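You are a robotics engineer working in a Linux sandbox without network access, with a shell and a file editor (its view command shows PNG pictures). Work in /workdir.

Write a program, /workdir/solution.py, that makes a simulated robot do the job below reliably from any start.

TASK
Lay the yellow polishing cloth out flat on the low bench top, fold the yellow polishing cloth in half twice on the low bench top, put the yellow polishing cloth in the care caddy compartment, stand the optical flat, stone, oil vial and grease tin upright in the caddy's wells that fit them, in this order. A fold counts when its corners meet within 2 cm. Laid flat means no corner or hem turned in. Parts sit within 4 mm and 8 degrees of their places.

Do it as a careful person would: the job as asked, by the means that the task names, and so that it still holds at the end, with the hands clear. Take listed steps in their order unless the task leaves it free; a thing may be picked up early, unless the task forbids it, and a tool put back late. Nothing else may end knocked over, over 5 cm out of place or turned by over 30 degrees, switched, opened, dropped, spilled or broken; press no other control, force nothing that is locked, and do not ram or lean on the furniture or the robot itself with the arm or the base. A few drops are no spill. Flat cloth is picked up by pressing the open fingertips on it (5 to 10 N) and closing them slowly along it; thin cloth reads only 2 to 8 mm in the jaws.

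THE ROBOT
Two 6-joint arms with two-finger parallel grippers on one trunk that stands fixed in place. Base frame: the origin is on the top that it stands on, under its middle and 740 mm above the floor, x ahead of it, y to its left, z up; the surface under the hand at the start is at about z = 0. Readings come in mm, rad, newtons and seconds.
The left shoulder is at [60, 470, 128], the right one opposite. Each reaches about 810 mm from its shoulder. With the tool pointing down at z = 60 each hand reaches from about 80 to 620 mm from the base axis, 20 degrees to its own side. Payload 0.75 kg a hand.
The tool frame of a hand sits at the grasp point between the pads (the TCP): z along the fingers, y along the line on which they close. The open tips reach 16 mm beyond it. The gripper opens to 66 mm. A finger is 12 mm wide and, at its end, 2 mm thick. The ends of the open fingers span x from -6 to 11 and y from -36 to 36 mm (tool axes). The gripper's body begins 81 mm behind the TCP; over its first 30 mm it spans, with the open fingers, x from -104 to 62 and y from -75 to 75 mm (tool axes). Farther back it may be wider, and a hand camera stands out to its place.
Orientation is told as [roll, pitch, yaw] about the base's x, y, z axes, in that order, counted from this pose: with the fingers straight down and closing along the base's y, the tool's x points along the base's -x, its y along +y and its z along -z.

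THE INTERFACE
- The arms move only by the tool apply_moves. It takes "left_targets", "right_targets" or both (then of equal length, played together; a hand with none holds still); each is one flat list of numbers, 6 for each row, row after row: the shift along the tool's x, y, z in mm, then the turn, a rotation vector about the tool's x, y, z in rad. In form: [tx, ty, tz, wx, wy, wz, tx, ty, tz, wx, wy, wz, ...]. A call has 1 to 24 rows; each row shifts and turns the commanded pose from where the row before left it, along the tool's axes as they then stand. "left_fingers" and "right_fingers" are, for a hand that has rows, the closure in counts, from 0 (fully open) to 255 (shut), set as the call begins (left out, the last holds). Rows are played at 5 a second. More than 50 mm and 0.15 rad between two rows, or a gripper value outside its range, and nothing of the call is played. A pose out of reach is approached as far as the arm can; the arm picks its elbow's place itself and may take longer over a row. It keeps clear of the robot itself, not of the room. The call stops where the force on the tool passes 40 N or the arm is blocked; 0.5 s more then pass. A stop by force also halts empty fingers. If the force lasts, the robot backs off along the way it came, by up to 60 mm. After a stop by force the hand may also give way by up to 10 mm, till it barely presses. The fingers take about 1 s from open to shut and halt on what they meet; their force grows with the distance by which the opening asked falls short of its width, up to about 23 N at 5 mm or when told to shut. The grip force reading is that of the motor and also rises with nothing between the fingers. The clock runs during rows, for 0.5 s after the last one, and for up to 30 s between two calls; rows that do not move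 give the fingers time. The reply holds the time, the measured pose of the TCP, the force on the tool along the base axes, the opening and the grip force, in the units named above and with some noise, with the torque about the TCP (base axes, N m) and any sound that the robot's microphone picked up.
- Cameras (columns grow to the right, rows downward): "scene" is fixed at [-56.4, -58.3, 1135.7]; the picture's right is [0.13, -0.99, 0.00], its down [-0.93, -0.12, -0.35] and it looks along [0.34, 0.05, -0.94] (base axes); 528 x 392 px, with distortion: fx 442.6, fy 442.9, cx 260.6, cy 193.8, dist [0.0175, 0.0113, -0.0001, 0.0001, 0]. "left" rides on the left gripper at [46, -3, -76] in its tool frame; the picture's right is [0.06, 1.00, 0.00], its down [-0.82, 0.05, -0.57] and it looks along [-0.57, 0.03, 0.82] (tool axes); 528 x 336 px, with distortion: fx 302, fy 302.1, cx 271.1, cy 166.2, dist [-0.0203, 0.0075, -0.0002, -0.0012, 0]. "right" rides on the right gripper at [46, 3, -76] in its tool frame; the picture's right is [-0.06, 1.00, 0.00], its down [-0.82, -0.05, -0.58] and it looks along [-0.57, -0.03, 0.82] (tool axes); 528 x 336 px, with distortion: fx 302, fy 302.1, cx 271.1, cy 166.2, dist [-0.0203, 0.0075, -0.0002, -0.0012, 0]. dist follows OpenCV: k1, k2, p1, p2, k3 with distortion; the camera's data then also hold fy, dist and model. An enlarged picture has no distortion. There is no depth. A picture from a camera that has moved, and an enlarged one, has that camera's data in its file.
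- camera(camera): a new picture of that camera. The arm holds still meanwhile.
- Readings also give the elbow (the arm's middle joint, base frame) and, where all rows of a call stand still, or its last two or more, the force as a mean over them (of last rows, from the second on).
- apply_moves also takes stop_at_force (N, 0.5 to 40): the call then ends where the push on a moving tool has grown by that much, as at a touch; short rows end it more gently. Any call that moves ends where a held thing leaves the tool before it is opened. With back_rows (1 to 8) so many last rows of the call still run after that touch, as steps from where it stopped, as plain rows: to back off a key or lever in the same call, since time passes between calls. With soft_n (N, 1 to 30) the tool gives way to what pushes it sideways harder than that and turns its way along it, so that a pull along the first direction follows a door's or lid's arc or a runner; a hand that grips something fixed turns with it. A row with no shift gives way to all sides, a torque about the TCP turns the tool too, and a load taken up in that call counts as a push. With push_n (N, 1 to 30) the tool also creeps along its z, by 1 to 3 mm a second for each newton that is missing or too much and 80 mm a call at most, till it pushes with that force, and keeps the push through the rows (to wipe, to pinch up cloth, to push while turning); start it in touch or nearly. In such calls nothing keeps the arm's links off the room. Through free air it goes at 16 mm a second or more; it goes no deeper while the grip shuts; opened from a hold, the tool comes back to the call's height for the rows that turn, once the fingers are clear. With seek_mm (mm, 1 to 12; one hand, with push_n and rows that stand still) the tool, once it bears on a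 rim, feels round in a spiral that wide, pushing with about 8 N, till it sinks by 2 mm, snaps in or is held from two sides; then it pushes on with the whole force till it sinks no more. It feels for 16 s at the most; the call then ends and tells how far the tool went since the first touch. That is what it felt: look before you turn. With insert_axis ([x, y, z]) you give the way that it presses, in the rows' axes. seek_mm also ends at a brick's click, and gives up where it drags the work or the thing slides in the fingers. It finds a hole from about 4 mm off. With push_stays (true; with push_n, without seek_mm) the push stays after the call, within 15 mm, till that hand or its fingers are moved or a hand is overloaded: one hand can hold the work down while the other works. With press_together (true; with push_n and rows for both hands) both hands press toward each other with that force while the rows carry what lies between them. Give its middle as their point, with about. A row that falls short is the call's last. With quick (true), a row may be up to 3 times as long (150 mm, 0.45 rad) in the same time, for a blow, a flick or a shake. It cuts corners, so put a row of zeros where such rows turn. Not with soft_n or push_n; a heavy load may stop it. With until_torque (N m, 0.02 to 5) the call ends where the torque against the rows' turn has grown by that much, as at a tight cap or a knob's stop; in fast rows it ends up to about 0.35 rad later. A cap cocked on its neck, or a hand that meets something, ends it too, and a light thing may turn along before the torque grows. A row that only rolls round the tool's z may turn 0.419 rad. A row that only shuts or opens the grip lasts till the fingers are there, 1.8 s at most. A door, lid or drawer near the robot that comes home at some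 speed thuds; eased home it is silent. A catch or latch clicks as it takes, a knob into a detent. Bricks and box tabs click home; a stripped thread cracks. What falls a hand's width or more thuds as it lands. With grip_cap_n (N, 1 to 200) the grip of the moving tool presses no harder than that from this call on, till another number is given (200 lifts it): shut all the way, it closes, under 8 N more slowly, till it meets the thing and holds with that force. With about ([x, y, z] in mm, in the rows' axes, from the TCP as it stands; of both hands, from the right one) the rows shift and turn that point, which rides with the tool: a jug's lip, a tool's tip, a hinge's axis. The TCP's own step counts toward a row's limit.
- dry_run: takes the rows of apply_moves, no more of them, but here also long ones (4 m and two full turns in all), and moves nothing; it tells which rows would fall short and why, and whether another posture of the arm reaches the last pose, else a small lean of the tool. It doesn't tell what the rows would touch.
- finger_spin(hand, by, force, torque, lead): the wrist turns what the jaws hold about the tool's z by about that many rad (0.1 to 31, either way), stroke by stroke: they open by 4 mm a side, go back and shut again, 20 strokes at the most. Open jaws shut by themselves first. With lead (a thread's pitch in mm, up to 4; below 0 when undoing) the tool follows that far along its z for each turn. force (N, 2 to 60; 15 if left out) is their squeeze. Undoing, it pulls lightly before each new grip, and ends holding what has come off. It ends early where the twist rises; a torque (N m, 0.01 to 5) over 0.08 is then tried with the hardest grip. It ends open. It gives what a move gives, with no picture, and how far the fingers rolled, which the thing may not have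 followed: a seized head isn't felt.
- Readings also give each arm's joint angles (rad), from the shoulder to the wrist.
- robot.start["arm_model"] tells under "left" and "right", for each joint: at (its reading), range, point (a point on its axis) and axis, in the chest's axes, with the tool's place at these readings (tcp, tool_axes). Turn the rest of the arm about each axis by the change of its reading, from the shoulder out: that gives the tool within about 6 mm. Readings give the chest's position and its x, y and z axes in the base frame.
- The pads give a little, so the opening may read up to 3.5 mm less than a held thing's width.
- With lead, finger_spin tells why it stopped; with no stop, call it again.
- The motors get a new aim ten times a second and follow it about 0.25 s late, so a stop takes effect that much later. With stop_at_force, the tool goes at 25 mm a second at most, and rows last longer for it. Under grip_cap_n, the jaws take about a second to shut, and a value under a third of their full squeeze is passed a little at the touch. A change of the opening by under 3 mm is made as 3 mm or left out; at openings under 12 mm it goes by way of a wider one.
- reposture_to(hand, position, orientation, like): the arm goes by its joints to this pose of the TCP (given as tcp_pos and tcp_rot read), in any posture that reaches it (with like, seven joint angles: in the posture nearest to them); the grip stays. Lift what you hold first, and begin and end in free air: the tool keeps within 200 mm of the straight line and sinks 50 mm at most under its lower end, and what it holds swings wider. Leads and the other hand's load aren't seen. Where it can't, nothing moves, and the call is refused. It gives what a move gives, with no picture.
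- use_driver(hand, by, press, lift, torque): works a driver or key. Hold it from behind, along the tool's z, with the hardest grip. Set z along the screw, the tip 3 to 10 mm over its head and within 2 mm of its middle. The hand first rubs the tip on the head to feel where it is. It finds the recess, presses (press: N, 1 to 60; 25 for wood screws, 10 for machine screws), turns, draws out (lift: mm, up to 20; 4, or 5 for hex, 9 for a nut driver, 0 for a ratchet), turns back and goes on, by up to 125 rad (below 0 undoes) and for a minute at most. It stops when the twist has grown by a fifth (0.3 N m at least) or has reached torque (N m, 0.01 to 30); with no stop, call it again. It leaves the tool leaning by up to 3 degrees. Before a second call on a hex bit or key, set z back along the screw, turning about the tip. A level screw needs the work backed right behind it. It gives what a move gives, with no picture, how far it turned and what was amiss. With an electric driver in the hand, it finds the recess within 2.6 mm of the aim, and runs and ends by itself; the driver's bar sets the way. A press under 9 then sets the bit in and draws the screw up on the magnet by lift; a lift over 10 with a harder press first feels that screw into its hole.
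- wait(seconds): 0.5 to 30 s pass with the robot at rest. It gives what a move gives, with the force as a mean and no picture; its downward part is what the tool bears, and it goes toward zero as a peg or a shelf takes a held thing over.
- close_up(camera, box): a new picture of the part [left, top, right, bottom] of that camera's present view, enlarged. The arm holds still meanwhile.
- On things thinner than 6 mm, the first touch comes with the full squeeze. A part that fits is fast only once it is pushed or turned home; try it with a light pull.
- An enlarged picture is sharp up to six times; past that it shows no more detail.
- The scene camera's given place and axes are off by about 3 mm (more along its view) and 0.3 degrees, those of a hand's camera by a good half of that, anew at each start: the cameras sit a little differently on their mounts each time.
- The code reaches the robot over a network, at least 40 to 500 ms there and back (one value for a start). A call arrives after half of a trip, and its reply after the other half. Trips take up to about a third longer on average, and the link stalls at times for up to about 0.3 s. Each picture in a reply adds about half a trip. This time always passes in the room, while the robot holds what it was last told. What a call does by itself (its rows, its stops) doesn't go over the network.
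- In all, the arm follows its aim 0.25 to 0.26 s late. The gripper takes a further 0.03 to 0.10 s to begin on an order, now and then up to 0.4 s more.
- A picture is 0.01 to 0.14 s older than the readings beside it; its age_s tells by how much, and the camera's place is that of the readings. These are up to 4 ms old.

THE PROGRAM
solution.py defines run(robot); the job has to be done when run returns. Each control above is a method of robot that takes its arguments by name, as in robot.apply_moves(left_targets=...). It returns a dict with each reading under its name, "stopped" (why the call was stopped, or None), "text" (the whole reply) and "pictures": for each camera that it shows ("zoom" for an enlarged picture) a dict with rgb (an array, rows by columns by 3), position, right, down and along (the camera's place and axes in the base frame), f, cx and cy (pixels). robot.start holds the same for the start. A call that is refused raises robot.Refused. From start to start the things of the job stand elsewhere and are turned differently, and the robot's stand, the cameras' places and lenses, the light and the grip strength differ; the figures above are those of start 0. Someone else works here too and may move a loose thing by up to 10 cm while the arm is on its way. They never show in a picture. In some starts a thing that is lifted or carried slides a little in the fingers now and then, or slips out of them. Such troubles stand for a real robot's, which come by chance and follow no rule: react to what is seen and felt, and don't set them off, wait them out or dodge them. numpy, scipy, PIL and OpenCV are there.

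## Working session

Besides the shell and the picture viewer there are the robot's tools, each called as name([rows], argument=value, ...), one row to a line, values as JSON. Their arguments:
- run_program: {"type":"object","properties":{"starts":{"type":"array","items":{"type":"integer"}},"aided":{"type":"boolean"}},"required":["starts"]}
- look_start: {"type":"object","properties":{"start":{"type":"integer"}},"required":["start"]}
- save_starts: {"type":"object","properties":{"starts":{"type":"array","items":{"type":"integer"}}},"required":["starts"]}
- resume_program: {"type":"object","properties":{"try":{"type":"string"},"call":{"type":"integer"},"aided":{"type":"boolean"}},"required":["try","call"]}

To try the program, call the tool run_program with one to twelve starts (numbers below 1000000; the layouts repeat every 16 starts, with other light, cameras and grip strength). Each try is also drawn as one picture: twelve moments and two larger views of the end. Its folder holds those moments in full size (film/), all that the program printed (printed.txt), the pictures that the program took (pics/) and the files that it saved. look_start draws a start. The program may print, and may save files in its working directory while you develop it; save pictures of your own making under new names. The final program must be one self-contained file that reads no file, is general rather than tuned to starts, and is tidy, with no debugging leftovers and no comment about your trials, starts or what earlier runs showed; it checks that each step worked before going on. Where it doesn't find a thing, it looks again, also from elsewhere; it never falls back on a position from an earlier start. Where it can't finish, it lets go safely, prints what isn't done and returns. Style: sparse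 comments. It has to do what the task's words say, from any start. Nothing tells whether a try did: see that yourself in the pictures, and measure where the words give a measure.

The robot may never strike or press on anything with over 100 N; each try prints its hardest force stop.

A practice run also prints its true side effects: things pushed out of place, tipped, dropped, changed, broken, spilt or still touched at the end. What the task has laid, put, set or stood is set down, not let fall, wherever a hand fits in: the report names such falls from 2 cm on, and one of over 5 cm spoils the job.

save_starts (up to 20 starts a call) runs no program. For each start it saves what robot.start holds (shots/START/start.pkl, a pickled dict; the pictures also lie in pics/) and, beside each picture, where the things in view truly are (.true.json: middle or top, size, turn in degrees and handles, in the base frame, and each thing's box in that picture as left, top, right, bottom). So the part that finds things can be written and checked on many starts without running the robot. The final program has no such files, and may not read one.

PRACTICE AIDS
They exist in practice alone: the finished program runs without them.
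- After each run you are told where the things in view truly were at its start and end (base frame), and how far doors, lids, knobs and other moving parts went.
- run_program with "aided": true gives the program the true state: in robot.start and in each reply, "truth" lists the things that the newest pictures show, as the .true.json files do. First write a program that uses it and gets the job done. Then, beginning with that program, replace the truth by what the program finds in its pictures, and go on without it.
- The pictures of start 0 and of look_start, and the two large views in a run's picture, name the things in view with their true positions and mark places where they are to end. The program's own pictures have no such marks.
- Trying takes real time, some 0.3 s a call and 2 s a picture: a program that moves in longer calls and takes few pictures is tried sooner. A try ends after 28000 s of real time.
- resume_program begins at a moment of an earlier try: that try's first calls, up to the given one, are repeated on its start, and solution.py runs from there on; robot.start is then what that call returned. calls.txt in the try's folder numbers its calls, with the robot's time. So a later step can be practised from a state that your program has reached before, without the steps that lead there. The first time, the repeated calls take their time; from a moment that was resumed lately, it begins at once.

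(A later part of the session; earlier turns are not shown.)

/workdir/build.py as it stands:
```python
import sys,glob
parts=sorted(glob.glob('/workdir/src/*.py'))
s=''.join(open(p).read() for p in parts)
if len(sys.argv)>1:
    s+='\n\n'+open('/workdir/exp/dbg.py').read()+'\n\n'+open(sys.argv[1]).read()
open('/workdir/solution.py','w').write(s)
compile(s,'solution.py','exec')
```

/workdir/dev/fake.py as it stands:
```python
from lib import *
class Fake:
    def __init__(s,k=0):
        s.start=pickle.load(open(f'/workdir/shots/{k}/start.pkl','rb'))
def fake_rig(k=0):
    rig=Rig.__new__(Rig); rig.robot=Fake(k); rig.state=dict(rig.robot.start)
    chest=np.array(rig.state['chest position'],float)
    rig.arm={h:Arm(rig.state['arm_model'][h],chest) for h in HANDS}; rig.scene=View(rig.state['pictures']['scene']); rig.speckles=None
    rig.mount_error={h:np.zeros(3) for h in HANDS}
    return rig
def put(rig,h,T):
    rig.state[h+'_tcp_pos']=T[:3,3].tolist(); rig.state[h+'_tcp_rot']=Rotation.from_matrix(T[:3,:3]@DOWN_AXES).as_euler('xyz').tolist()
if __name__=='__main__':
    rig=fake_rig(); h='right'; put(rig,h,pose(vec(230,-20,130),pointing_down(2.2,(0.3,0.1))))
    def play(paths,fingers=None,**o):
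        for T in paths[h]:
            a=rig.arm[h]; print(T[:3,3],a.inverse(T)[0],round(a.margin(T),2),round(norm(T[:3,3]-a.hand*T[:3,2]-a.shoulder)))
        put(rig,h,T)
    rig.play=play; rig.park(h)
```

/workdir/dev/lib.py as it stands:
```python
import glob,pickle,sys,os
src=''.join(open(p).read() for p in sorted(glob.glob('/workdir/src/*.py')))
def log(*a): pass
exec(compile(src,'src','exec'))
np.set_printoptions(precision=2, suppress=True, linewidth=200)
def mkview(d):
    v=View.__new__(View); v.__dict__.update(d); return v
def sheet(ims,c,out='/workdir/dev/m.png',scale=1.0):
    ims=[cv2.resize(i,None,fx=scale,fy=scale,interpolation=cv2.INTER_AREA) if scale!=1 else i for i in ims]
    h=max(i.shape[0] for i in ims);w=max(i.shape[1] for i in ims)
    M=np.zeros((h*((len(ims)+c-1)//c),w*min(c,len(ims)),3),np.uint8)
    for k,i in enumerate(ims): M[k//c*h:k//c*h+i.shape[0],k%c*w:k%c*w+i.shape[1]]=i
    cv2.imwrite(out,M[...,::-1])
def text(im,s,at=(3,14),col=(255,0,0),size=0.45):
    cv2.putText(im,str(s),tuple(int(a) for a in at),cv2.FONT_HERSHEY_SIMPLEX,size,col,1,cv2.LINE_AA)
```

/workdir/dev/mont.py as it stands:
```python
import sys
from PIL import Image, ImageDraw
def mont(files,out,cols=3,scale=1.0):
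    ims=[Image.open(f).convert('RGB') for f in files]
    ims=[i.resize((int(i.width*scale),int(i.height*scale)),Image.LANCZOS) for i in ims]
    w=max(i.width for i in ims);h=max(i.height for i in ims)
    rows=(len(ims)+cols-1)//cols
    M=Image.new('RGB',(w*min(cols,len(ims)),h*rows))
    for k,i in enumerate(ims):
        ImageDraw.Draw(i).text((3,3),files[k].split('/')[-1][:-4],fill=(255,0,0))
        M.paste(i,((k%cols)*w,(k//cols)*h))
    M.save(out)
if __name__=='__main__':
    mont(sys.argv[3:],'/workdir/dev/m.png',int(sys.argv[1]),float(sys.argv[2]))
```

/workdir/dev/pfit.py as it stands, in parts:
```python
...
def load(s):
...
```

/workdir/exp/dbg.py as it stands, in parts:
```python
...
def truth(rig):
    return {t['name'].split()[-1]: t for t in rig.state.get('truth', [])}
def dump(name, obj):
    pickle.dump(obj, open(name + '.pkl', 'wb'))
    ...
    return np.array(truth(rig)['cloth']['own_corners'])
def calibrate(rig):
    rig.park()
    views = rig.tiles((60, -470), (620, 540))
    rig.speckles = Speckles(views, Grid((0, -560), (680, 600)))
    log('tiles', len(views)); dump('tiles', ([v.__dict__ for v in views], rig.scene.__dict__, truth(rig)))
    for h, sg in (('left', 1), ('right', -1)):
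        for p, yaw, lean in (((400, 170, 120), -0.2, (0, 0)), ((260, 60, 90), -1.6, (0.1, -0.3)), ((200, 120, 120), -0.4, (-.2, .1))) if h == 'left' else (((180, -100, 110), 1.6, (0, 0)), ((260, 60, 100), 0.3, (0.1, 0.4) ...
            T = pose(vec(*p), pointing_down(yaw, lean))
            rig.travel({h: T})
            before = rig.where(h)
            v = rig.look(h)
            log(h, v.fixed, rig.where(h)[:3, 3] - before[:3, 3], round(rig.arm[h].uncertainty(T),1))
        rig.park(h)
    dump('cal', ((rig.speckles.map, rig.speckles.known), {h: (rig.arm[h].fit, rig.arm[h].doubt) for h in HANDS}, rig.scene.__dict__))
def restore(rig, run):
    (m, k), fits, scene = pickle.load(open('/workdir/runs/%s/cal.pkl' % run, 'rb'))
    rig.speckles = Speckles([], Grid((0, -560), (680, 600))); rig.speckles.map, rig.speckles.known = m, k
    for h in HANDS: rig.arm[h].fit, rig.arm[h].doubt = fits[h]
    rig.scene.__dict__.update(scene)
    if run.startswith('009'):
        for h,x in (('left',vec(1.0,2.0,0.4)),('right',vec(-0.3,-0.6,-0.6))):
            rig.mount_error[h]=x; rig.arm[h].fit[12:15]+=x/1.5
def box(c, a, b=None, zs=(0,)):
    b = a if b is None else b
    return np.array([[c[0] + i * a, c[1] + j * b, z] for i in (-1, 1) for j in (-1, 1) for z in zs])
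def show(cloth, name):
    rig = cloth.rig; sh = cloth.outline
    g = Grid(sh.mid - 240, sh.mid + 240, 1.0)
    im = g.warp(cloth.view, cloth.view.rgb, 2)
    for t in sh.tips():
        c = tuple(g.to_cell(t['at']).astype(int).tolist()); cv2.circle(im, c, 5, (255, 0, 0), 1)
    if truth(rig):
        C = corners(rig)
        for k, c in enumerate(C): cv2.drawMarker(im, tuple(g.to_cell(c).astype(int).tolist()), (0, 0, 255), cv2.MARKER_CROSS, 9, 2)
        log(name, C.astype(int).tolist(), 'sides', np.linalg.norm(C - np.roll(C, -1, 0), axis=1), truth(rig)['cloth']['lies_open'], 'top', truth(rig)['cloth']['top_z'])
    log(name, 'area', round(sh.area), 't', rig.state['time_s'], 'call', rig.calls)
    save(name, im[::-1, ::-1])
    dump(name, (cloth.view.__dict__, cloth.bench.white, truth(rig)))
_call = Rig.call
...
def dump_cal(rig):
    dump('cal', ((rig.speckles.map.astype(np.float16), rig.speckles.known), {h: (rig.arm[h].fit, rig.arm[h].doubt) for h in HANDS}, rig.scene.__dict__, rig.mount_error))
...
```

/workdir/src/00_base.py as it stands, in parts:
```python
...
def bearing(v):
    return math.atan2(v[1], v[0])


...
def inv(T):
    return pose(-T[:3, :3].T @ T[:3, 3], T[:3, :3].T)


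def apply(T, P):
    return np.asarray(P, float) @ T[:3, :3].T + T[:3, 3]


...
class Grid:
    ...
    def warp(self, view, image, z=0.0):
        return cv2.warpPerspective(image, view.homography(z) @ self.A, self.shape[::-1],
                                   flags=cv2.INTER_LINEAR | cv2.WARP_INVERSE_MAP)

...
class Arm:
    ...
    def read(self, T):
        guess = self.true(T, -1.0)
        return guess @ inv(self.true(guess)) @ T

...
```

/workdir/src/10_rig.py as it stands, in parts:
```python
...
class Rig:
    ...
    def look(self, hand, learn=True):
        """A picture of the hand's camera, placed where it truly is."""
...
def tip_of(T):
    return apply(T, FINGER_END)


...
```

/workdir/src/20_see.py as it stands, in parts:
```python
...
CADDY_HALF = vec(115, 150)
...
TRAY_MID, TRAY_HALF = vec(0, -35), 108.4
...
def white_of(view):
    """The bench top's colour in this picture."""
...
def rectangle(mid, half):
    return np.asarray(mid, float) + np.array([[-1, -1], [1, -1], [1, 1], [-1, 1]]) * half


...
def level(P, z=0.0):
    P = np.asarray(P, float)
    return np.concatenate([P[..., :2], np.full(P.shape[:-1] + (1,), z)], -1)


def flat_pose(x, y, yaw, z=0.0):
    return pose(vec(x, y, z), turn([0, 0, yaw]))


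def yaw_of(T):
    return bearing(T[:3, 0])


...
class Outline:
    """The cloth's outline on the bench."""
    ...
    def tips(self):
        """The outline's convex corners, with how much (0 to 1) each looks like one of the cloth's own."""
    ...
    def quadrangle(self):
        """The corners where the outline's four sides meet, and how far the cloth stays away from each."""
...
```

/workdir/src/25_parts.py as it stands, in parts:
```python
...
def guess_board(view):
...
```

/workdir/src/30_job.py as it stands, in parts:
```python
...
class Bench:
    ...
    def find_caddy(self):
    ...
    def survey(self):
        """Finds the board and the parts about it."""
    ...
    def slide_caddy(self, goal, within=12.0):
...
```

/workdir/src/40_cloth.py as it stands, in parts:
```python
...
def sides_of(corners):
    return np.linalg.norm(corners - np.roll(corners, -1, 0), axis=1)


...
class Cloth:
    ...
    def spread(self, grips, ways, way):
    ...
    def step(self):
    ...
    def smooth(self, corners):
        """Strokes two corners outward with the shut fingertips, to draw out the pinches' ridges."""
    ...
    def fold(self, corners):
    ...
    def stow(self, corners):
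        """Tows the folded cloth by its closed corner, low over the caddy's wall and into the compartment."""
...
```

```bash
cd /workdir && python3 - <<'E'
import re
s=open('exp/dbg.py').read()
a=s.index('def calibrate(rig):'); b=s.index('def box(')
s=s[:a]+s[b:]
s=s.replace("im = g.warp(cloth.view, cloth.view.rgb, 2)","im = g.warp(sh.view, sh.view.rgb, 2)")
s=s.replace("dump(name, (cloth.view.__dict__, cloth.bench.white, truth(rig)))","dump(name, (sh.view.__dict__, rig.white, truth(rig)))")
s=s.replace("    rig.scene.__dict__.update(scene)\n    if len(c)","    rig.scene.__dict__.update(scene); rig.white = rig.scene.white = white_of(rig.scene)\n    if len(c)")
open('exp/dbg.py','w').write(s)
E
cat > dev/cplan.py <<'E'
from fake import *
import lib, time
def log(*a): print(*a)
lib.log=log
for s in map(int,sys.argv[1:]):
    rig=fake_rig(s); rig.white=rig.scene.white=white_of(rig.scene)
    b=Bench(rig); b.caddy=flat_pose(400,-470,0); b.board=guess_board(rig.scene)
    c=Cloth(b); print('start',s,'y',c.y)
    for k in range(6):
        f=f'/workdir/runs/009_start{s}/c{k}.pkl'
        if not os.path.exists(f): continue
        d,w,tr=pickle.load(open(f,'rb')); v=mkview(d); v.white=w
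        c.outline=Outline(v); t=time.time()
        c.spread=lambda g,w,way: print('   spread',{h:(tip_of(T),round(bearing(-T[:3,0]),2)) for h,T in g.items()},way)
        c.pinch=lambda g: False
        c.put_down=lambda h: None
        print(' c',k,round(c.outline.area),[(tuple(t['at'].astype(int).tolist()),round(t['own'],2)) for t in c.outline.tips()])
        try: c.step()
        except Failed as e: print(e)
        print('   time',round(time.time()-t,1))
E
cd dev && python3 cplan.py 0 1 2>&1 | cut -c1-220
```

```text
start 0 y -45.0
 c 0 24462 [((356, 233), np.float64(0.0)), ((391, 196), np.float64(0.09)), ((460, 438), np.float64(0.11)), ((424, 445), np.float64(0.0))]
 single left [392.37 218.17   0.  ] tail [ 313.53 -109.15  440.  ] head [418.35 282.05  14.  ]
   time 0.5
 c 1 27088 [((272, 191), np.float64(0.03)), ((290, 164), np.float64(0.06)), ((341, 163), np.float64(0.0)), ((470, 212), np.float64(0.24)), ((506, 374), np.float64(0.0)), ((462, 394), np.float64(0.0))]
 single left [464.99 369.07   0.  ] tail [ 457.68 -102.68  440.  ] head [171.3 183.7  14. ]
   time 0.5
 c 2 30302 [((349, 171), np.float64(0.0)), ((471, 160), np.float64(0.03)), ((507, 373), np.float64(0.07)), ((390, 377), np.float64(0.22)), ((311, 224), np.float64(0.4))]
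 single left [334.27 218.68   0.  ] tail [ 313.53 -109.15  440.  ] head [418.35 282.05  14.  ]
   time 0.5
 c 3 30790 [((327, 116), np.float64(0.06)), ((459, 115), np.float64(0.1)), ((480, 167), np.float64(0.0)), ((510, 361), np.float64(0.0)), ((479, 412), np.float64(0.0)), ((440, 394), np.float64(0.1)), ((324, 184), np.float
 single left [342.15 170.27   0.  ] tail [ 262.32 -102.68  440.  ] head [548.7 183.7  14. ]
   time 0.5
 c 4 48528 [((303, -165), np.float64(0.37)), ((491, -126), np.float64(0.0)), ((506, 150), np.float64(0.0)), ((450, 167), np.float64(0.0)), ((354, 135), np.float64(0.09))]
 single right [ 322.56 -148.1     0.  ] tail [366.47  99.15 440.  ] head [ 261.65 -292.05   14.  ]
   time 0.3
 c 5 77887 [((157, -153), np.float64(0.0)), ((437, -93), np.float64(1.0)), ((373, 212), np.float64(1.0)), ((163, 159), np.float64(0.16))]
 pair 7.8 [373.89 212.39] [437.7  -93.49] 313 True
   spread {'left': (array([352.37, 192.17,   0.  ]), -1.31), 'right': (array([411.56, -79.75,   0.  ]), 1.58)} 1.0
   time 0.2
start 1 y -45.0
 c 0 21486 [((508, 245), np.float64(0.67)), ((538, 265), np.float64(0.0)), ((579, 359), np.float64(0.26)), ((543, 424), np.float64(0.0)), ((535, 485), np.float64(0.0)), ((486, 513), np.float64(0.0)), ((454, 501), np.floa
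 single left [514.85 274.93   0.  ] tail [ 262.32 -102.68  440.  ] head [548.7 183.7  14. ]
   time 0.6
 c 1 42167 [((303, 56), np.float64(1.0)), ((493, 388), np.float64(0.6)), ((470, 410), np.float64(0.37)), ((287, 113), np.float64(0.0))]
 single right [313.57  78.06   0.  ] tail [412.5   96.65 440.  ] head [ 210.   -254.09   14.  ]
   time 0.3
 c 2 35762 [((487, -372), np.float64(0.0)), ((496, -340), np.float64(0.03)), ((403, -137), np.float64(0.0)), ((355, -66), np.float64(0.0)), ((278, -59), np.float64(0.2))]
 single left [288.51 -74.71   0.  ] tail [ 307.5  -106.65  440.  ] head [510.   244.09  14.  ]
   time 0.5
 c 3 45599 [((263, -17), np.float64(0.77)), ((513, -154), np.float64(0.0)), ((475, 169), np.float64(0.03)), ((411, 188), np.float64(0.0)), ((286, 37), np.float64(0.0))]
 single right [288.55 -11.39   0.  ] tail [262.32  52.68 440.  ] head [ 548.7 -233.7   14. ]
   time 0.4
 c 4 46157 [((361, -123), np.float64(0.27)), ((427, -142), np.float64(0.0)), ((508, -166), np.float64(0.0)), ((473, 149), np.float64(0.01)), ((416, 173), np.float64(0.0)), ((262, -28), np.float64(0.13))]
 pair 3.1 [262.09 -28.01] [403.91 164.39] 239 True
   spread {'left': (array([413.43, 136.43,   0.  ]), 0.82), 'right': (array([291.57, -29.61,   0.  ]), 1.02)} -1.0
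   time 0.2
 c 5 46226 [((262, -21), np.float64(0.22)), ((367, -131), np.float64(0.0)), ((508, -167), np.float64(0.0)), ((478, 150), np.float64(0.0)), ((421, 176), np.float64(0.0))]
 pair 3.0 [262.42 -21.  ] [406.29 163.79] 234 True
   spread {'left': (array([416.79, 136.19,   0.  ]), 0.86), 'right': (array([291.76, -24.39,   0.  ]), 0.96)} -1.0
   time 0.2
```

```bash
cd /workdir && cat > exp/e40.py <<'E'
def aside(bench, cloth):
    T = bench.caddy
    top = apply(T, level(rectangle((0, 0), CADDY_HALF)))[:, 1].max() - T[1, 3]
    return flat_pose(np.clip(T[0, 3], 380, 410), min(T[1, 3], cloth.y - 235 - top), yaw_of(T))

def run(robot):
    rig = Rig(robot); bench = Bench(rig)
    try:
        bench.calibrate(); dump_cal(rig)
        home = bench.find_caddy()
        bench.survey()
        cloth = Cloth(bench); cloth.way = 0
        log('y', cloth.y, 'home', home[:3, 3], yaw_of(home), 'parts', {n: T[:3, 3] for n, T in bench.parts.items()})
        bench.slide_caddy(aside(bench, cloth))
        dump('bench', (home, bench.caddy, bench.board, bench.parts, cloth.y))
        strokes = 0
        for k in range(14):
            sh = cloth.look(); show(cloth, 'c%02d' % k)
            corners, gaps = sh.quadrangle(); sides = sides_of(corners)
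            log('   quad', sides, gaps)
            if sides.min() > 305 and gaps.max() < 8 and sides.max() < 325:
                break
            if sides.min() > 285 and gaps.max() < 16 and strokes < 2 and cloth.way:
                log(' smooth'); cloth.smooth(corners); strokes += 1
            else:
                cloth.step(); strokes = 0
        else:
            print('not flat'); return
        cloth.fold(corners)
        sh = cloth.look(4); show(cloth, 'f')
        corners, gaps = sh.quadrangle(); log('   quad', sides_of(corners), gaps)
        bench.find_caddy()
        cloth.stow(corners)
        sh = cloth.look(9); show(cloth, 's')
        corners, gaps = sh.quadrangle(); log('   quad', sides_of(corners), gaps, 'in caddy', apply(inv(bench.caddy), level(corners))[:, :2] - TRAY_MID)
        print('done', k, rig.state['time_s'])
    except Failed as e:
        log('FAILED', e); print('FAILED', e)
E
python3 build.py exp/e40.py
```

```text
(no output)
```

run_program(starts=[0,1,2,3,4,6,7,9], aided=true)

```text
start 0: the program ran to its end; ended at 658 s after 278 calls; force stops 0; side effects: none; picture: runs/056_start0/film.png
truly, at the start (base frame, mm): yellow polishing cloth middle [420.0, 336.0, 20.0], its own corners [[476.0, 338.0, 1.0], [420.0, 444.0, 16.0], [404.0, 343.0, 84.0], [357.0, 239.0, 1.0]], 24% lying open; low bench top top [230.0, -200.0, 0.0], turned 90.0 degrees; care caddy compartment top [417.0, -125.0, 5.0], turned 161.0 degrees; wooden care caddy middle [405.0, -158.0, 11.0], turned 161.0 degrees; round optical flat middle [302.0, 496.0, 34.0], turned -50.0 degrees; red deburring stone middle [232.0, 338.0, 35.0], turned 44.0 degrees; small oil vial middle [245.0, 252.0, 54.0], turned 174.0 degrees; small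 grease tin middle [267.0, 402.0, 36.0], turned 88.0 degrees; grey care kit board middle [266.0, 375.0, 9.0], turned 88.0 degrees
truly, at the end (base frame, mm): yellow polishing cloth middle [439.0, -133.0, 12.0], its own corners [[519.0, -208.0, 1.0], [514.0, -145.0, 1.0], [341.0, -62.0, 1.0], [292.0, -73.0, 10.0]], 41% lying open; low bench top top [230.0, -200.0, 0.0], turned 90.0 degrees; wooden care caddy middle [404.0, -460.0, 11.0], turned 160.0 degrees; round optical flat middle [302.0, 496.0, 34.0], turned -50.0 degrees; red deburring stone middle [232.0, 338.0, 35.0], turned 44.0 degrees; small oil vial middle [245.0, 252.0, 54.0], turned 174.0 degrees; small grease tin middle [267.0, 402.0, 36.0], turned 88.0 degrees; grey care kit board middle [266.0, 375.0, 9.0], turned 88.0 degrees
not flat

start 1: the program ran to its end; ended at 295 s after 135 calls; force stops 0; side effects: ck cloth is still touched; picture: runs/056_start1/film.png
truly, at the start (base frame, mm): yellow polishing cloth middle [495.0, 391.0, 22.0], its own corners [[538.0, 412.0, 1.0], [456.0, 480.0, 1.0], [553.0, 392.0, 1.0], [508.0, 238.0, 1.0]], 21% lying open; low bench top top [230.0, -200.0, 0.0], turned 90.0 degrees; care caddy compartment top [440.0, -223.0, 5.0], turned 6.0 degrees; wooden care caddy middle [436.0, -189.0, 11.0], turned 6.0 degrees; round optical flat middle [223.0, 482.0, 34.0], turned -4.0 degrees; red deburring stone middle [230.0, 322.0, 35.0], turned -124.0 degrees; small oil vial middle [331.0, 261.0, 14.0], turned -89.0 degrees; small grease tin middle [342.0, 400.0, 18.0], turned -89.0 degrees; grey care kit board middle [256.0, 375.0, 9.0], turned 89.0 degrees
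truly, at the end (base frame, mm): yellow polishing cloth middle [358.0, -44.0, 2.0], its own corners [[511.0, -203.0, 3.0], [209.0, -193.0, 5.0], [208.0, 112.0, 12.0], [512.0, 103.0, 1.0]], 96% lying open; low bench top top [230.0, -200.0, 0.0], turned 90.0 degrees; care caddy compartment top [412.0, -489.0, 5.0], turned 6.0 degrees; wooden care caddy middle [408.0, -454.0, 11.0], turned 6.0 degrees; round optical flat middle [223.0, 482.0, 34.0], turned -4.0 degrees; red deburring stone middle [230.0, 322.0, 35.0], turned -124.0 degrees; small oil vial middle [331.0, 261.0, 14.0], turned -89.0 degrees; small grease tin middle [342.0, 400.0, 18.0], turned -89.0 degrees; grey care kit board middle [256.0, 375.0, 9.0], turned 89.0 degrees
FAILED the left hand cannot reach [537.  88.  16.]

start 2: the program ran to its end; ended at 185 s after 112 calls; force stops 0; side effects: ck cloth is still touched; picture: runs/056_start2/film.png
truly, at the start (base frame, mm): yellow polishing cloth middle [489.0, 368.0, 22.0], its own corners [[537.0, 363.0, 1.0], [501.0, 458.0, 1.0], [549.0, 340.0, 11.0], [413.0, 237.0, 1.0]], 22% lying open; low bench top top [230.0, -200.0, 0.0], turned 90.0 degrees; care caddy compartment top [429.0, -220.0, 5.0], turned 142.0 degrees; wooden care caddy middle [408.0, -248.0, 11.0], turned 142.0 degrees; round optical flat middle [235.0, 467.0, 34.0], turned -59.0 degrees; red deburring stone middle [230.0, 386.0, 35.0], turned 106.0 degrees; small oil vial middle [335.0, 214.0, 14.0], turned -165.0 degrees; small grease tin middle [298.0, 402.0, 36.0], turned 79.0 degrees; grey care kit board middle [265.0, 370.0, 9.0], turned 100.0 degrees
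truly, at the end (base frame, mm): yellow polishing cloth middle [313.0, -48.0, 3.0], its own corners [[460.0, -208.0, 11.0], [464.0, 104.0, 2.0], [161.0, 105.0, 1.0], [161.0, -201.0, 4.0]], 93% lying open; low bench top top [230.0, -200.0, 0.0], turned 90.0 degrees; care caddy compartment top [428.0, -444.0, 5.0], turned 142.0 degrees; wooden care caddy middle [407.0, -471.0, 11.0], turned 142.0 degrees; round optical flat middle [235.0, 467.0, 34.0], turned -59.0 degrees; red deburring stone middle [230.0, 386.0, 35.0], turned 106.0 degrees; small oil vial middle [335.0, 214.0, 14.0], turned -165.0 degrees; small grease tin middle [298.0, 402.0, 36.0], turned 79.0 degrees; grey care kit board middle [265.0, 370.0, 9.0], turned 100.0 degrees
FAILED the left hand cannot reach [149.  82.  15.]

start 3: the program ran to its end; ended at 652 s after 290 calls; force stops 0; side effects: none; picture: runs/056_start3/film.png
truly, at the start (base frame, mm): yellow polishing cloth middle [539.0, 371.0, 20.0], its own corners [[598.0, 403.0, 3.0], [514.0, 431.0, 1.0], [492.0, 428.0, 34.0], [562.0, 249.0, 1.0]], 24% lying open; low bench top top [280.0, -200.0, 0.0], turned 90.0 degrees; care caddy compartment top [460.0, -242.0, 5.0], turned 10.0 degrees; wooden care caddy middle [454.0, -208.0, 11.0], turned 10.0 degrees; round optical flat middle [344.0, 466.0, 34.0], turned 7.0 degrees; red deburring stone middle [331.0, 397.0, 35.0], turned 177.0 degrees; small oil vial middle [162.0, 305.0, 14.0], turned 67.0 degrees; small grease tin middle [323.0, 237.0, 18.0], turned -112.0 degrees; grey care kit board middle [288.0, 359.0, 9.0], turned 68.0 degrees
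truly, at the end (base frame, mm): yellow polishing cloth middle [426.0, -119.0, 12.0], its own corners [[561.0, -212.0, 20.0], [353.0, -102.0, 1.0], [324.0, 30.0, 3.0], [420.0, -49.0, 13.0]], 35% lying open; low bench top top [280.0, -200.0, 0.0], turned 90.0 degrees; wooden care caddy middle [414.0, -447.0, 11.0], turned 11.0 degrees; round optical flat middle [344.0, 466.0, 34.0], turned 7.0 degrees; red deburring stone middle [331.0, 397.0, 35.0], turned 177.0 degrees; small oil vial middle [162.0, 305.0, 14.0], turned 67.0 degrees; small grease tin middle [334.0, 265.0, 18.0], turned -112.0 degrees; grey care kit board middle [288.0, 359.0, 9.0], turned 68.0 degrees
not flat

start 4: the program ran to its end; ended at 603 s after 262 calls; force stops 0; side effects: ck cloth is still touched; picture: runs/056_start4/film.png
truly, at the start (base frame, mm): yellow polishing cloth middle [447.0, 386.0, 19.0], its own corners [[493.0, 380.0, 1.0], [451.0, 470.0, 1.0], [510.0, 340.0, 1.0], [386.0, 249.0, 1.0]], 22% lying open; low bench top top [180.0, -150.0, 0.0], turned 90.0 degrees; care caddy compartment top [344.0, -243.0, 5.0], turned -13.0 degrees; wooden care caddy middle [352.0, -209.0, 11.0], turned -13.0 degrees; round optical flat middle [231.0, 529.0, 22.0], turned -2.0 degrees; red deburring stone middle [124.0, 329.0, 17.0], turned 177.0 degrees; small oil vial middle [206.0, 187.0, 14.0], turned 173.0 degrees; small grease tin middle [226.0, 366.0, 36.0], turned 158.0 degrees; grey care kit board middle [194.0, 357.0, 9.0], turned 81.0 degrees
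truly, at the end (base frame, mm): yellow polishing cloth middle [360.0, -46.0, 3.0], its own corners [[507.0, -201.0, 1.0], [510.0, 109.0, 1.0], [200.0, 107.0, 6.0], [229.0, -200.0, 1.0]], 94% lying open; low bench top top [180.0, -150.0, 0.0], turned 90.0 degrees; wooden care caddy middle [380.0, -450.0, 11.0], turned -12.0 degrees; round optical flat middle [231.0, 529.0, 22.0], turned -2.0 degrees; red deburring stone middle [124.0, 329.0, 17.0], turned 177.0 degrees; small oil vial middle [206.0, 187.0, 14.0], turned 173.0 degrees; small grease tin middle [226.0, 366.0, 36.0], turned 158.0 degrees; grey care kit board middle [194.0, 357.0, 9.0], turned 81.0 degrees
FAILED the left hand cannot reach [535.  83.  15.]

start 6: the program ran to its end; ended at 205 s after 104 calls; force stops 0; side effects: ck cloth is still touched; picture: runs/056_start6/film.png
truly, at the start (base frame, mm): yellow polishing cloth middle [459.0, 325.0, 19.0], its own corners [[507.0, 325.0, 1.0], [454.0, 419.0, 1.0], [518.0, 327.0, 14.0], [424.0, 189.0, 1.0]], 21% lying open; low bench top top [230.0, -200.0, 0.0], turned 90.0 degrees; care caddy compartment top [388.0, -300.0, 5.0], turned -84.0 degrees; wooden care caddy middle [423.0, -296.0, 11.0], turned -84.0 degrees; round optical flat middle [293.0, 235.0, 34.0], turned 90.0 degrees; red deburring stone middle [229.0, 221.0, 35.0], turned -28.0 degrees; small oil vial middle [217.0, 145.0, 14.0], turned -70.0 degrees; small grease tin middle [269.0, 310.0, 36.0], turned 144.0 degrees; grey care kit board middle [251.0, 276.0, 9.0], turned 110.0 degrees
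truly, at the end (base frame, mm): yellow polishing cloth middle [217.0, -171.0, 15.0], its own corners [[123.0, -277.0, 13.0], [239.0, -85.0, 1.0], [196.0, -171.0, 1.0], [128.0, -287.0, 26.0]], 25% lying open; low bench top top [230.0, -200.0, 0.0], turned 90.0 degrees; care caddy compartment top [376.0, -450.0, 5.0], turned -83.0 degrees; wooden care caddy middle [411.0, -445.0, 11.0], turned -83.0 degrees; round optical flat middle [293.0, 235.0, 34.0], turned 90.0 degrees; red deburring stone middle [229.0, 221.0, 35.0], turned -28.0 degrees; small oil vial middle [217.0, 145.0, 14.0], turned -70.0 degrees; small grease tin middle [269.0, 310.0, 36.0], turned 144.0 degrees
FAILED the right hand cannot reach [ 133. -262.  441.]

start 7: the program ran to its end; ended at 289 s after 140 calls; force stops 0; side effects: ck cloth is still touched; picture: runs/056_start7/film.png
truly, at the start (base frame, mm): yellow polishing cloth middle [481.0, 404.0, 17.0], its own corners [[524.0, 398.0, 1.0], [473.0, 495.0, 1.0], [560.0, 425.0, 12.0], [405.0, 276.0, 1.0]], 22% lying open; low bench top top [230.0, -150.0, 0.0], turned 90.0 degrees; care caddy compartment top [348.0, -211.0, 5.0], turned -69.0 degrees; wooden care caddy middle [381.0, -198.0, 11.0], turned -69.0 degrees; round optical flat middle [273.0, 523.0, 34.0], turned 160.0 degrees; red deburring stone middle [248.0, 340.0, 29.0], turned 69.0 degrees; small oil vial middle [398.0, 316.0, 14.0], turned -96.0 degrees; small grease tin middle [389.0, 512.0, 18.0], turned 95.0 degrees; grey care kit board middle [304.0, 427.0, 9.0], turned 89.0 degrees
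truly, at the end (base frame, mm): yellow polishing cloth middle [319.0, -41.0, 2.0], its own corners [[176.0, 109.0, 6.0], [462.0, 116.0, 1.0], [473.0, -196.0, 1.0], [171.0, -189.0, 1.0]], 93% lying open; low bench top top [230.0, -150.0, 0.0], turned 90.0 degrees; care caddy compartment top [349.0, -454.0, 5.0], turned -68.0 degrees; wooden care caddy middle [381.0, -441.0, 11.0], turned -68.0 degrees; round optical flat middle [273.0, 523.0, 34.0], turned 160.0 degrees; red deburring stone middle [248.0, 340.0, 29.0], turned 69.0 degrees; small oil vial middle [398.0, 316.0, 14.0], turned -96.0 degrees; small grease tin middle [389.0, 512.0, 18.0], turned 95.0 degrees; grey care kit board middle [304.0, 427.0, 9.0], turned 89.0 degrees
FAILED the left hand cannot reach [150.  79.  14.]

start 9: the program ran to its end; ended at 209 s after 105 calls; force stops 0; side effects: ck cloth is still touched; picture: runs/056_start9/film.png
truly, at the start (base frame, mm): yellow polishing cloth middle [509.0, 318.0, 18.0], its own corners [[553.0, 319.0, 1.0], [501.0, 398.0, 1.0], [573.0, 329.0, 5.0], [446.0, 218.0, 1.0]], 22% lying open; low bench top top [230.0, -200.0, 0.0], turned 90.0 degrees; care caddy compartment top [442.0, -281.0, 5.0], turned -8.0 degrees; wooden care caddy middle [447.0, -246.0, 11.0], turned -8.0 degrees; round optical flat middle [258.0, 430.0, 34.0], turned 174.0 degrees; red deburring stone middle [308.0, 295.0, 9.0], turned 164.0 degrees; small oil vial middle [202.0, 218.0, 54.0], turned 142.0 degrees; small grease tin middle [173.0, 361.0, 18.0], turned -105.0 degrees; grey care kit board middle [241.0, 320.0, 9.0], turned 74.0 degrees
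truly, at the end (base frame, mm): yellow polishing cloth middle [249.0, -94.0, 15.0], its own corners [[120.0, -248.0, 33.0], [316.0, -82.0, 1.0], [327.0, -81.0, 1.0], [269.0, -88.0, 1.0]], 28% lying open; low bench top top [230.0, -200.0, 0.0], turned 90.0 degrees; care caddy compartment top [405.0, -480.0, 5.0], turned -8.0 degrees; wooden care caddy middle [410.0, -445.0, 11.0], turned -8.0 degrees; round optical flat middle [258.0, 430.0, 34.0], turned 174.0 degrees; red deburring stone middle [308.0, 295.0, 9.0], turned 164.0 degrees; small oil vial middle [202.0, 218.0, 54.0], turned 142.0 degrees; small grease tin middle [173.0, 361.0, 18.0], turned -105.0 degrees
FAILED the right hand cannot reach [ 137. -218.  441.]
```

```bash
cd /workdir; for s in 0 1 2; do echo == $s; grep -v -e '^left\|^right\|spot\|^caddy\|^tow\|grip\|towed\|area\|quad' runs/056_start$s/log.txt | sed 's/array//g; s/sides.*\] / /' | cut -c1-170; done; python3 dev/mont.py 7 0.45 runs/056_start0/c*.png runs/056_start3/c*.png
```

```text
== 0
y -45.0 home [ 403.7 -161.9    0. ] 2.7987505018784073 parts {'flat': ([301.4, 492.6,  34. ]), 'stone': ([231.4, 334.6,  35. ]), 'vial': ([244.2, 248.8,  54. ]), 'tin': (
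c00 [[476, 338, 1], [420, 444, 16], [404, 343, 84], [357, 239, 1]]  0.24 top 84.0
 single left [392.6 218.2   0. ] tail [ 313.5 -109.1  440. ] head [418.4 282.1  14. ]
  pinch [('left', ([ 1.4, -2.7, -0.3]), 3.4)]
c01 [[346, 75, 19], [288, 103, 1], [393, 132, 31], [384, 275, 7]]  0.33 top 40.0
 single left [419.7 275.6   0. ] tail [ 262.3 -102.7  440. ] head [548.7 183.7  14. ]
  pinch [('left', ([ 0.4, -3. , -0.1]), 4.0)]
c02 [[366, 73, 13], [358, 75, 1], [444, 62, 22], [508, 201, 25]]  0.31 top 44.0
 single left [544.  208.6   0. ] tail [ 262.3 -102.7  440. ] head [548.7 183.7  14. ]
  pinch [('left', ([ 3.6, -5.2, -1.9]), 2.8)]
c03 [[406, 114, 2], [419, 23, 1], [392, 78, 20], [511, 177, 16]]  0.3 top 43.0
 single left [543.6 185.5   0. ] tail [ 307.5 -106.7  440. ] head [510.  244.1  14. ]
  pinch [('left', ([ 1.5,  1.8, -3.3]), 1.8)]
c04 [[349, 125, 3], [373, 74, 1], [388, 96, 24], [479, 240, 17]]  0.3 top 35.0
 single left [481.5 254.3   0. ] tail [ 307.5 -106.7  440. ] head [510.  244.1  14. ]
  pinch [('left', ([ 0.6, -1.1, -0.6]), 6.4)]
c05 [[421, 114, 1], [433, -10, 2], [344, 215, 1], [506, 281, 29]]  0.39 top 38.0
 single left [369.3 201.3   0. ] tail [ 307.5 -106.7  440. ] head [510.  244.1  14. ]
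  pinch [('left', ([ 1.3, -1.5, -1.2]), 3.6)]
c06 [[471, 140, 23], [451, 35, 12], [519, 281, 1], [383, 214, 9]]  0.24 top 44.0
 single left [519.  226.8   0. ] tail [ 457.7 -102.7  440. ] head [171.3 183.7  14. ]
  pinch [('left', ([-0.5, -5.2, -1.3]), 5.0)]
c07 [[192, 102, 7], [227, 13, 14], [139, 228, 2], [263, 84, 1]]  0.22 top 65.0
 single left [166.1 174.4   0. ] tail [ 313.5 -109.1  440. ] head [418.4 282.1  14. ]
  pinch [('left', ([-2.4, -0.7,  1.7]), 4.6)]
c08 [[419, 226, 35], [416, 114, 4], [378, 320, 5], [390, 176, 16]]  0.2 top 54.0
 single left [414.7 292.5   0. ] tail [ 313.5 -109.1  440. ] head [418.4 282.1  14. ]
  pinch [('left', ([ 0.7, -3.2,  0.9]), 7.8)]
c09 [[407, 224, 28], [390, 106, 7], [391, 328, 17], [393, 165, 11]]  0.21 top 52.0
 single left [422.3 293.7   0. ] tail [ 262.3 -102.7  440. ] head [548.7 183.7  14. ]
  pinch [('left', ([ 1. , -2.9,  0.1]), 6.6)]
c10 [[537, 122, 29], [477, 34, 4], [513, 218, 33], [463, 129, 1]]  0.22 top 56.0
 single right [484.2  50.6   0. ] tail [412.5  96.7 440. ] head [ 210.  -254.1   14. ]
  pinch [('right', ([ 0.6, 14.7,  4.5]), 8.0)]
c11 [[284, -166, 1], [196, -293, 21], [249, -127, 1], [413, 25, 12]]  0.44 top 47.0
 single right [399.    2.3   0. ] tail [262.3  52.7 440. ] head [ 548.7 -233.7   14. ]
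  pinch [('right', ([3.6, 4. , 1.4]), 2.4)]
travel fell short {'right': (([ 204.1, -721.5,  250. ]), ([ 529. , -244.7,  212.7]))}
c12 [[367, -92, 1], [283, -72, 1], [475, -113, 1], [563, -235, 23]]  0.43 top 29.0
 single right [ 525.6 -229.2    0. ] tail [366.5  99.1 440. ] head [ 261.6 -292.1   14. ]
  pinch [('right', ([-0.6,  3.2, -0.5]), 4.0)]
c13 [[274, -122, 2], [283, -92, 1], [280, -123, 12], [283, -279, 21]]  0.25 top 43.0
 single right [247.5 -80.4   0. ] tail [262.3  52.7 440. ] head [ 548.7 -233.7   14. ]
  pinch [('right', ([2.3, 3.3, 0.9]), 3.8)]
== 1
y -45.0 home [ 435.7 -180.4    0. ] 0.10912111885684954 parts {'flat': ([225., 489.,  34.]), 'stone': ([234.7, 338. ,  17. ]), 'vial': ([332.1, 268.3,  14. ]), 'tin': ([3
c00 [[538, 412, 1], [456, 480, 1], [553, 392, 1], [508, 238, 1]]  0.21 top 60.0
 single left [514.5 273.4   0. ] tail [ 262.3 -102.7  440. ] head [548.7 183.7  14. ]
  pinch [('left', ([0.4, 0.2, 0.1]), 2.8)]
c01 [[360, 6, 7], [257, -18, 1], [535, 67, 1], [570, 182, 1]]  0.46 top 43.0
 pair 6.0 [532.6  74.7] [259.3  -8.5] 313 True
  pinch [('left', ([ 4.1, -3. ,  1. ]), 3.8), ('right', ([3.6, 5.9, 0.8]), 2.8)]
c02 [[468, -190, 3], [371, -131, 2], [350, 101, 2], [474, 126, 1]]  0.56 top 44.0
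 pair 7.6 [ 466.2 -179.3] [472.9 132.3] 313 True
  pinch [('left', ([-0.8, -3.3, -0.1]), 3.5), ('right', ([ 0.7,  2.5, -0.8]), 3.1)]
  laid [2.8, 2.8]
c03 [[509, -205, 2], [209, -193, 5], [208, 112, 12], [510, 105, 1]]  0.96 top 13.0
 smooth
FAILED the left hand cannot reach [537.  88.  16.]
== 2
y -45.0 home [ 408.5 -246.3    0. ] 2.484850755374679 parts {'flat': ([236.9, 467. ,  34. ]), 'stone': ([226.1, 395.6,  17. ]), 'vial': ([336.8, 215.2,  14. ]), 'tin': ([
c00 [[537, 363, 1], [501, 458, 1], [549, 340, 11], [413, 237, 1]]  0.22 top 62.0
 single left [457.7 431.2   0. ] tail [ 262.3 -102.7  440. ] head [548.7 183.7  14. ]
  pinch [('left', ([ 1.2, -3.8,  0.2]), 3.0)]
c01 [[398, 44, 3], [474, 134, 3], [397, 189, 1], [348, -51, 2]]  0.38 top 43.0
 pair 6.1 [400.2 187.7] [350.6 -49.9] 313 True
  pinch [('left', ([ 0.1, -1.6, -0.2]), 3.0), ('right', ([ 2.8,  1.7, -0.1]), 3.0)]
  laid [3.0, 3.0]
c02 [[460, -208, 11], [464, 104, 2], [165, 107, 1], [160, -203, 2]]  0.93 top 19.0
 smooth
FAILED the left hand cannot reach [149.  82.  15.]
```

View /workdir/dev/m.png

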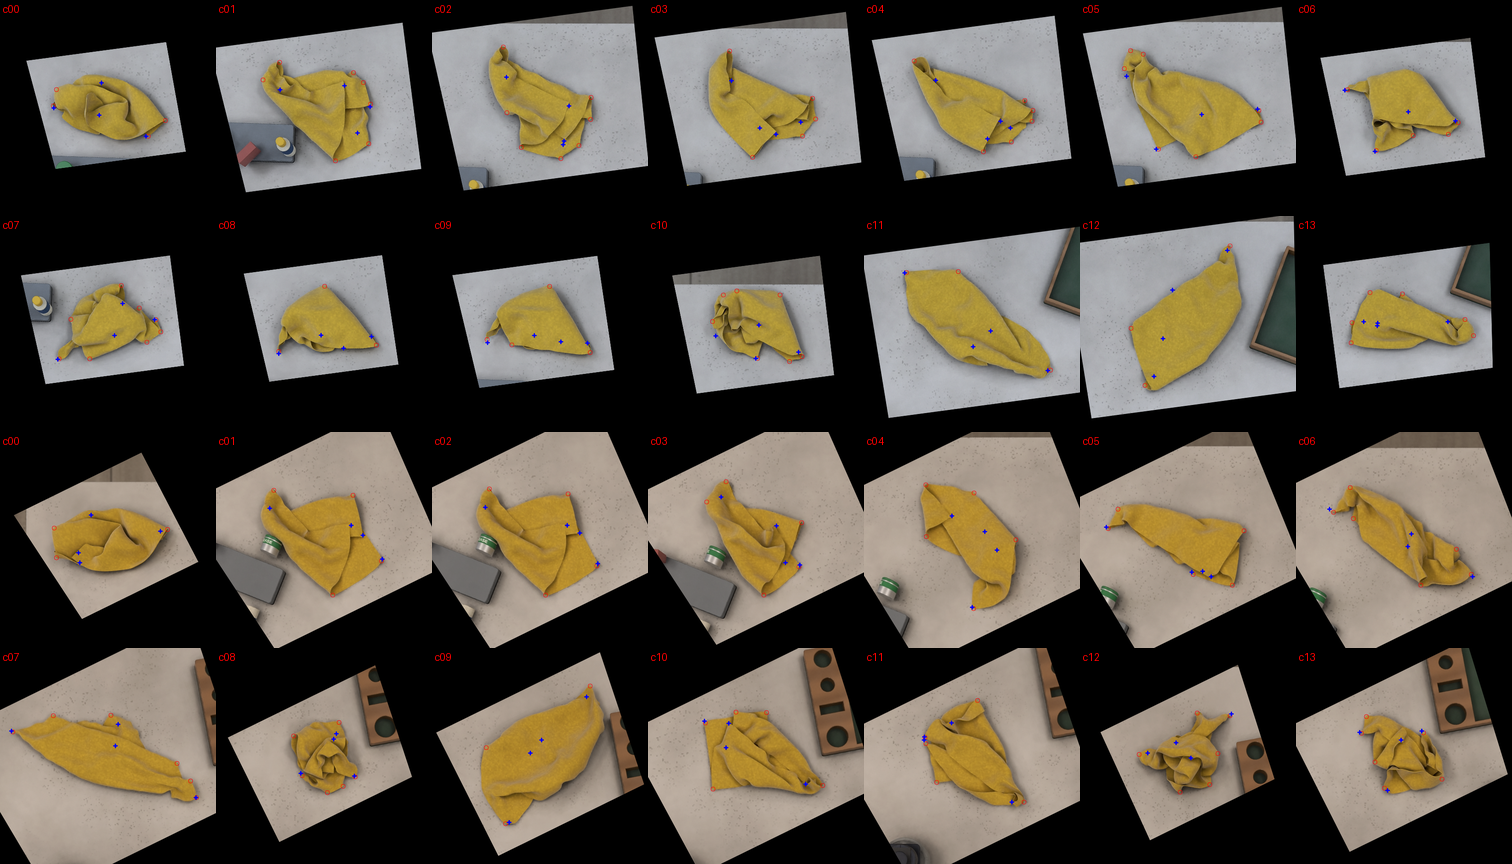

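```bash
cd /workdir && for s in 4 6 7 9; do echo == $s; grep -v -e '^left\|^right\|spot\|^caddy\|^tow\|grip\|towed\|area\|quad\|pinch\|^y' runs/056_start$s/log.txt | sed 's/array//g; s/\[\[.*\] / /' | cut -c1-120; done; python3 dev/mont.py 7 0.45 runs/056_start{1,2,4,7,6,9}/c*[0-9].png
```

```text
== 4
c00  0.22 top 61.0
 single left [492.  477.2   0. ] tail [ 406.5 -109.1  440. ] head [301.6 282.1  14. ]
c01  0.23 top 61.0
 single left [489.7 475.2   0. ] tail [ 262.3 -102.7  440. ] head [548.7 183.7  14. ]
c02  0.4 top 45.0
 pair 3.5 [469.2 -10.3] [525.9 146.4] 167 False
 single left [458.4  15.5   0. ] tail [ 307.5 -146.7  440. ] head [510.  204.1  14. ]
c03  0.38 top 29.0
 single left [500.4 218.5   0. ] tail [ 262.3 -102.7  440. ] head [548.7 183.7  14. ]
c04  0.33 top 43.0
 single left [538.9 205.7   0. ] tail [ 360. -150.  440.] head [360. 255.  14.]
c05  0.33 top 40.0
 single left [365.8 -21.7   0. ] tail [ 406.5 -109.1  440. ] head [301.6 282.1  14. ]
c06  0.45 top 33.0
 single left [275.2 311.    0. ] tail [ 360. -110.  440.] head [360. 295.  14.]
c07  0.17 top 72.0
 single left [346.1 227.9   0. ] tail [ 307.5 -106.7  440. ] head [510.  244.1  14. ]
c08  0.21 top 66.0
 pair 3.9 [548.6 264.2] [377.4 321.6] 313 False
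 pair 3.6 [377.4 321.6] [548.6 264.2] 313 False
 single left [408.6 290.7   0. ] tail [ 307.5 -106.7  440. ] head [510.  244.1  14. ]
c09  0.35 top 49.0
 pair 4.1 [523.5 285.6] [362.3  28.2] 313 True
c10  0.37 top 40.0
 pair 4.3 [518.  286.2] [350.4  34.3] 313 True
  laid [1.6, 2.5]
c11  0.84 top 19.0
 pair 6.0 [453.7  97.6] [ 447.4 -210.7] 313 True
  laid [2.8, 3.4]
c12  0.94 top 17.0
 smooth
FAILED the left hand cannot reach [535.  83.  15.]
== 6
c00  0.21 top 52.0
 single left [429.6 353.4   0. ] tail [ 262.3 -140.7  440. ] head [548.7 145.7  14. ]
c01  0.29 top 46.0
 single right [391.7 -31.5   0. ] tail [417.7  14.7 440. ] head [ 131.3 -271.7   14. ]
c02  0.27 top 62.0
 single right [ 132.4 -264.7    0. ] tail [417.7  14.7 440. ] head [ 131.3 -271.7   14. ]
FAILED the right hand cannot reach [ 133. -262.  441.]
== 7
c00  0.22 top 51.0
 single left [488.3 496.5   0. ] tail [ 262.3 -102.7  440. ] head [548.7 183.7  14. ]
c01  0.35 top 50.0
 single left [575.9 192.9   0. ] tail [ 457.7 -102.7  440. ] head [171.3 183.7  14. ]
c02  0.42 top 41.0
 pair 6.0 [356.8 -23.4] [363.6 129.8] 313 True
  laid [2.6, 2.9]
c03  0.98 top 12.0
 pair 6.6 [ 196.3 -197.8] [ 504.8 -201.3] 313 True
  laid [2.9, 2.9]
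c04  0.93 top 23.0
 smooth
FAILED the left hand cannot reach [150.  79.  14.]
== 9
c00  0.22 top 51.0
 single left [467.6 217.5   0. ] tail [ 360. -150.  440.] head [360. 255.  14.]
c01  0.3 top 36.0
 single right [374.5   9.7   0. ] tail [417.7  52.7 440. ] head [ 131.3 -233.7   14. ]
c02  0.29 top 47.0
 single right [ 136.  -220.5    0. ] tail [457.7  52.7 440. ] head [ 171.3 -233.7   14. ]
FAILED the right hand cannot reach [ 137. -218.  441.]
```

View /workdir/dev/m.png

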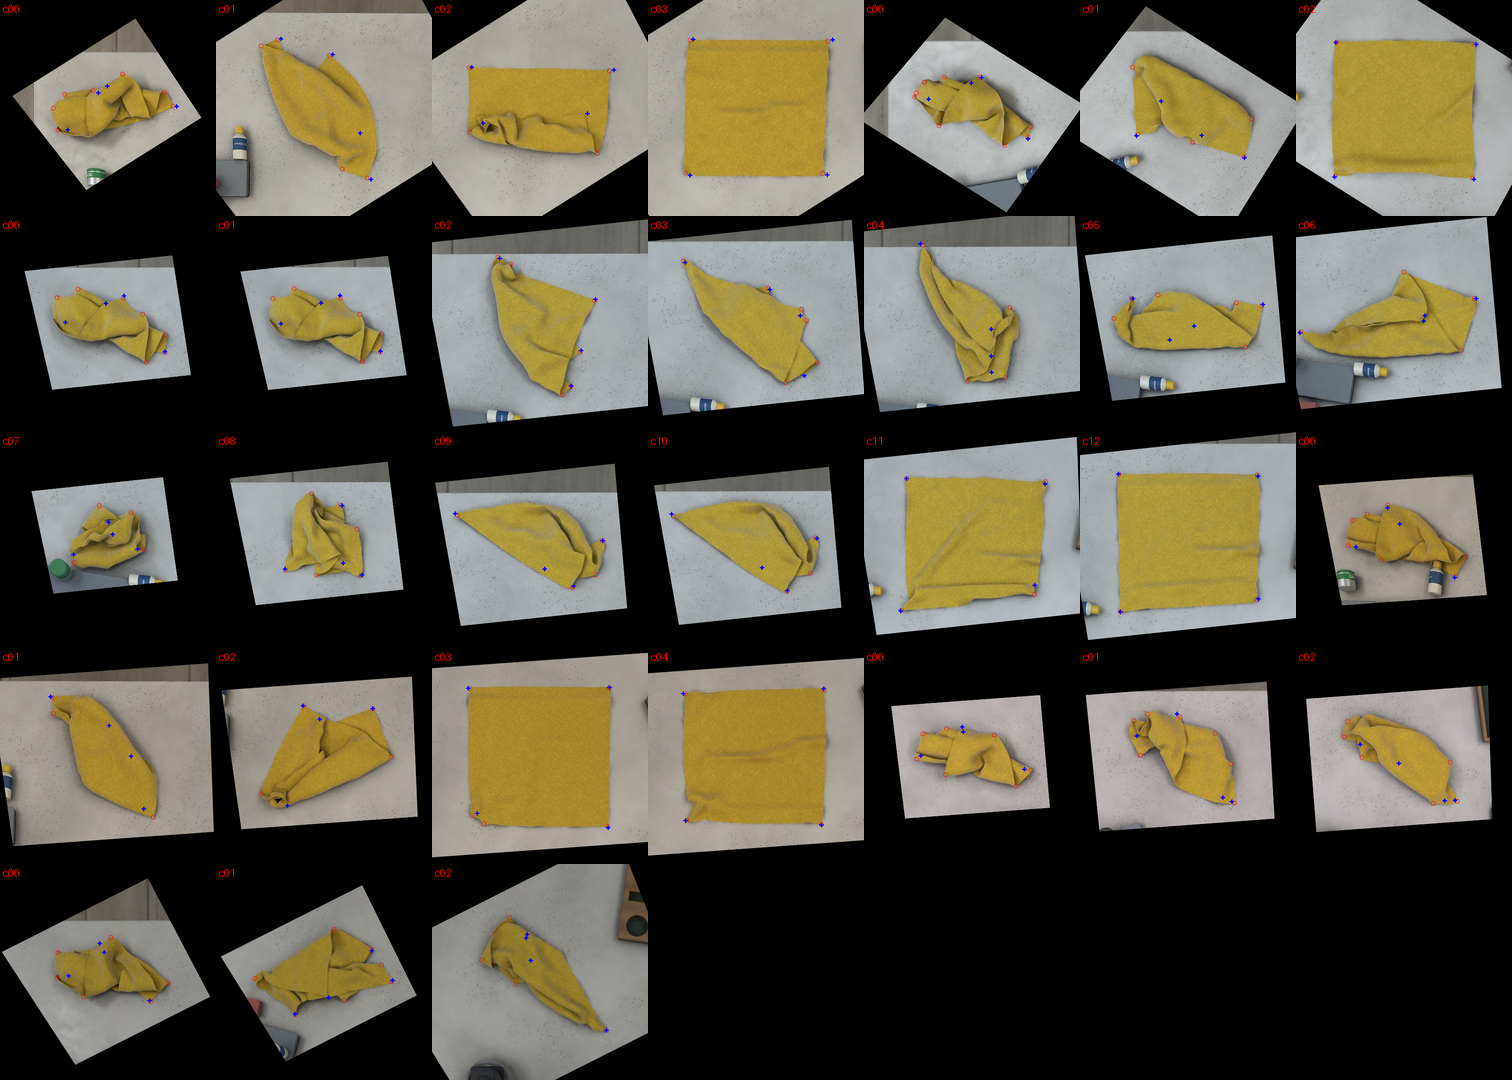

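```bash
cd /workdir
sed -n 100,116p runs/056_start1/calls.txt | cut -c1-250; echo; grep -n -i "stop" runs/056_start{1,4,3,0}/calls.txt | cut -c1-260 | head -20; python3 - <<'E'
import pickle
s=pickle.load(open('/workdir/shots/0/start.pkl','rb'))
print(s['arm_model']['right']['range'])
E
```

```text
100 207.1 s apply_moves
101 208.6 s apply_moves
102 210.6 s apply_moves
103 212.8 s apply_moves
104 214.8 s apply_moves
105 220.7 s apply_moves
106 222.4 s apply_moves
107 223.8 s apply_moves
108 224.3 s camera
109 225.1 s close_up
110 231.7 s apply_moves
111 233.1 s apply_moves
112 234.7 s apply_moves
113 236.3 s apply_moves
114 237.5 s apply_moves
115 239.9 s apply_moves
116 246.9 s apply_moves

[[-3.05433, 3.05433], [-1.81514, 1.22173], [0.0, 0.0], [0.03491, 3.10669], [-3.05433, 3.05433], [-1.8326, 2.19911], [-3.05433, 3.05433]]
```

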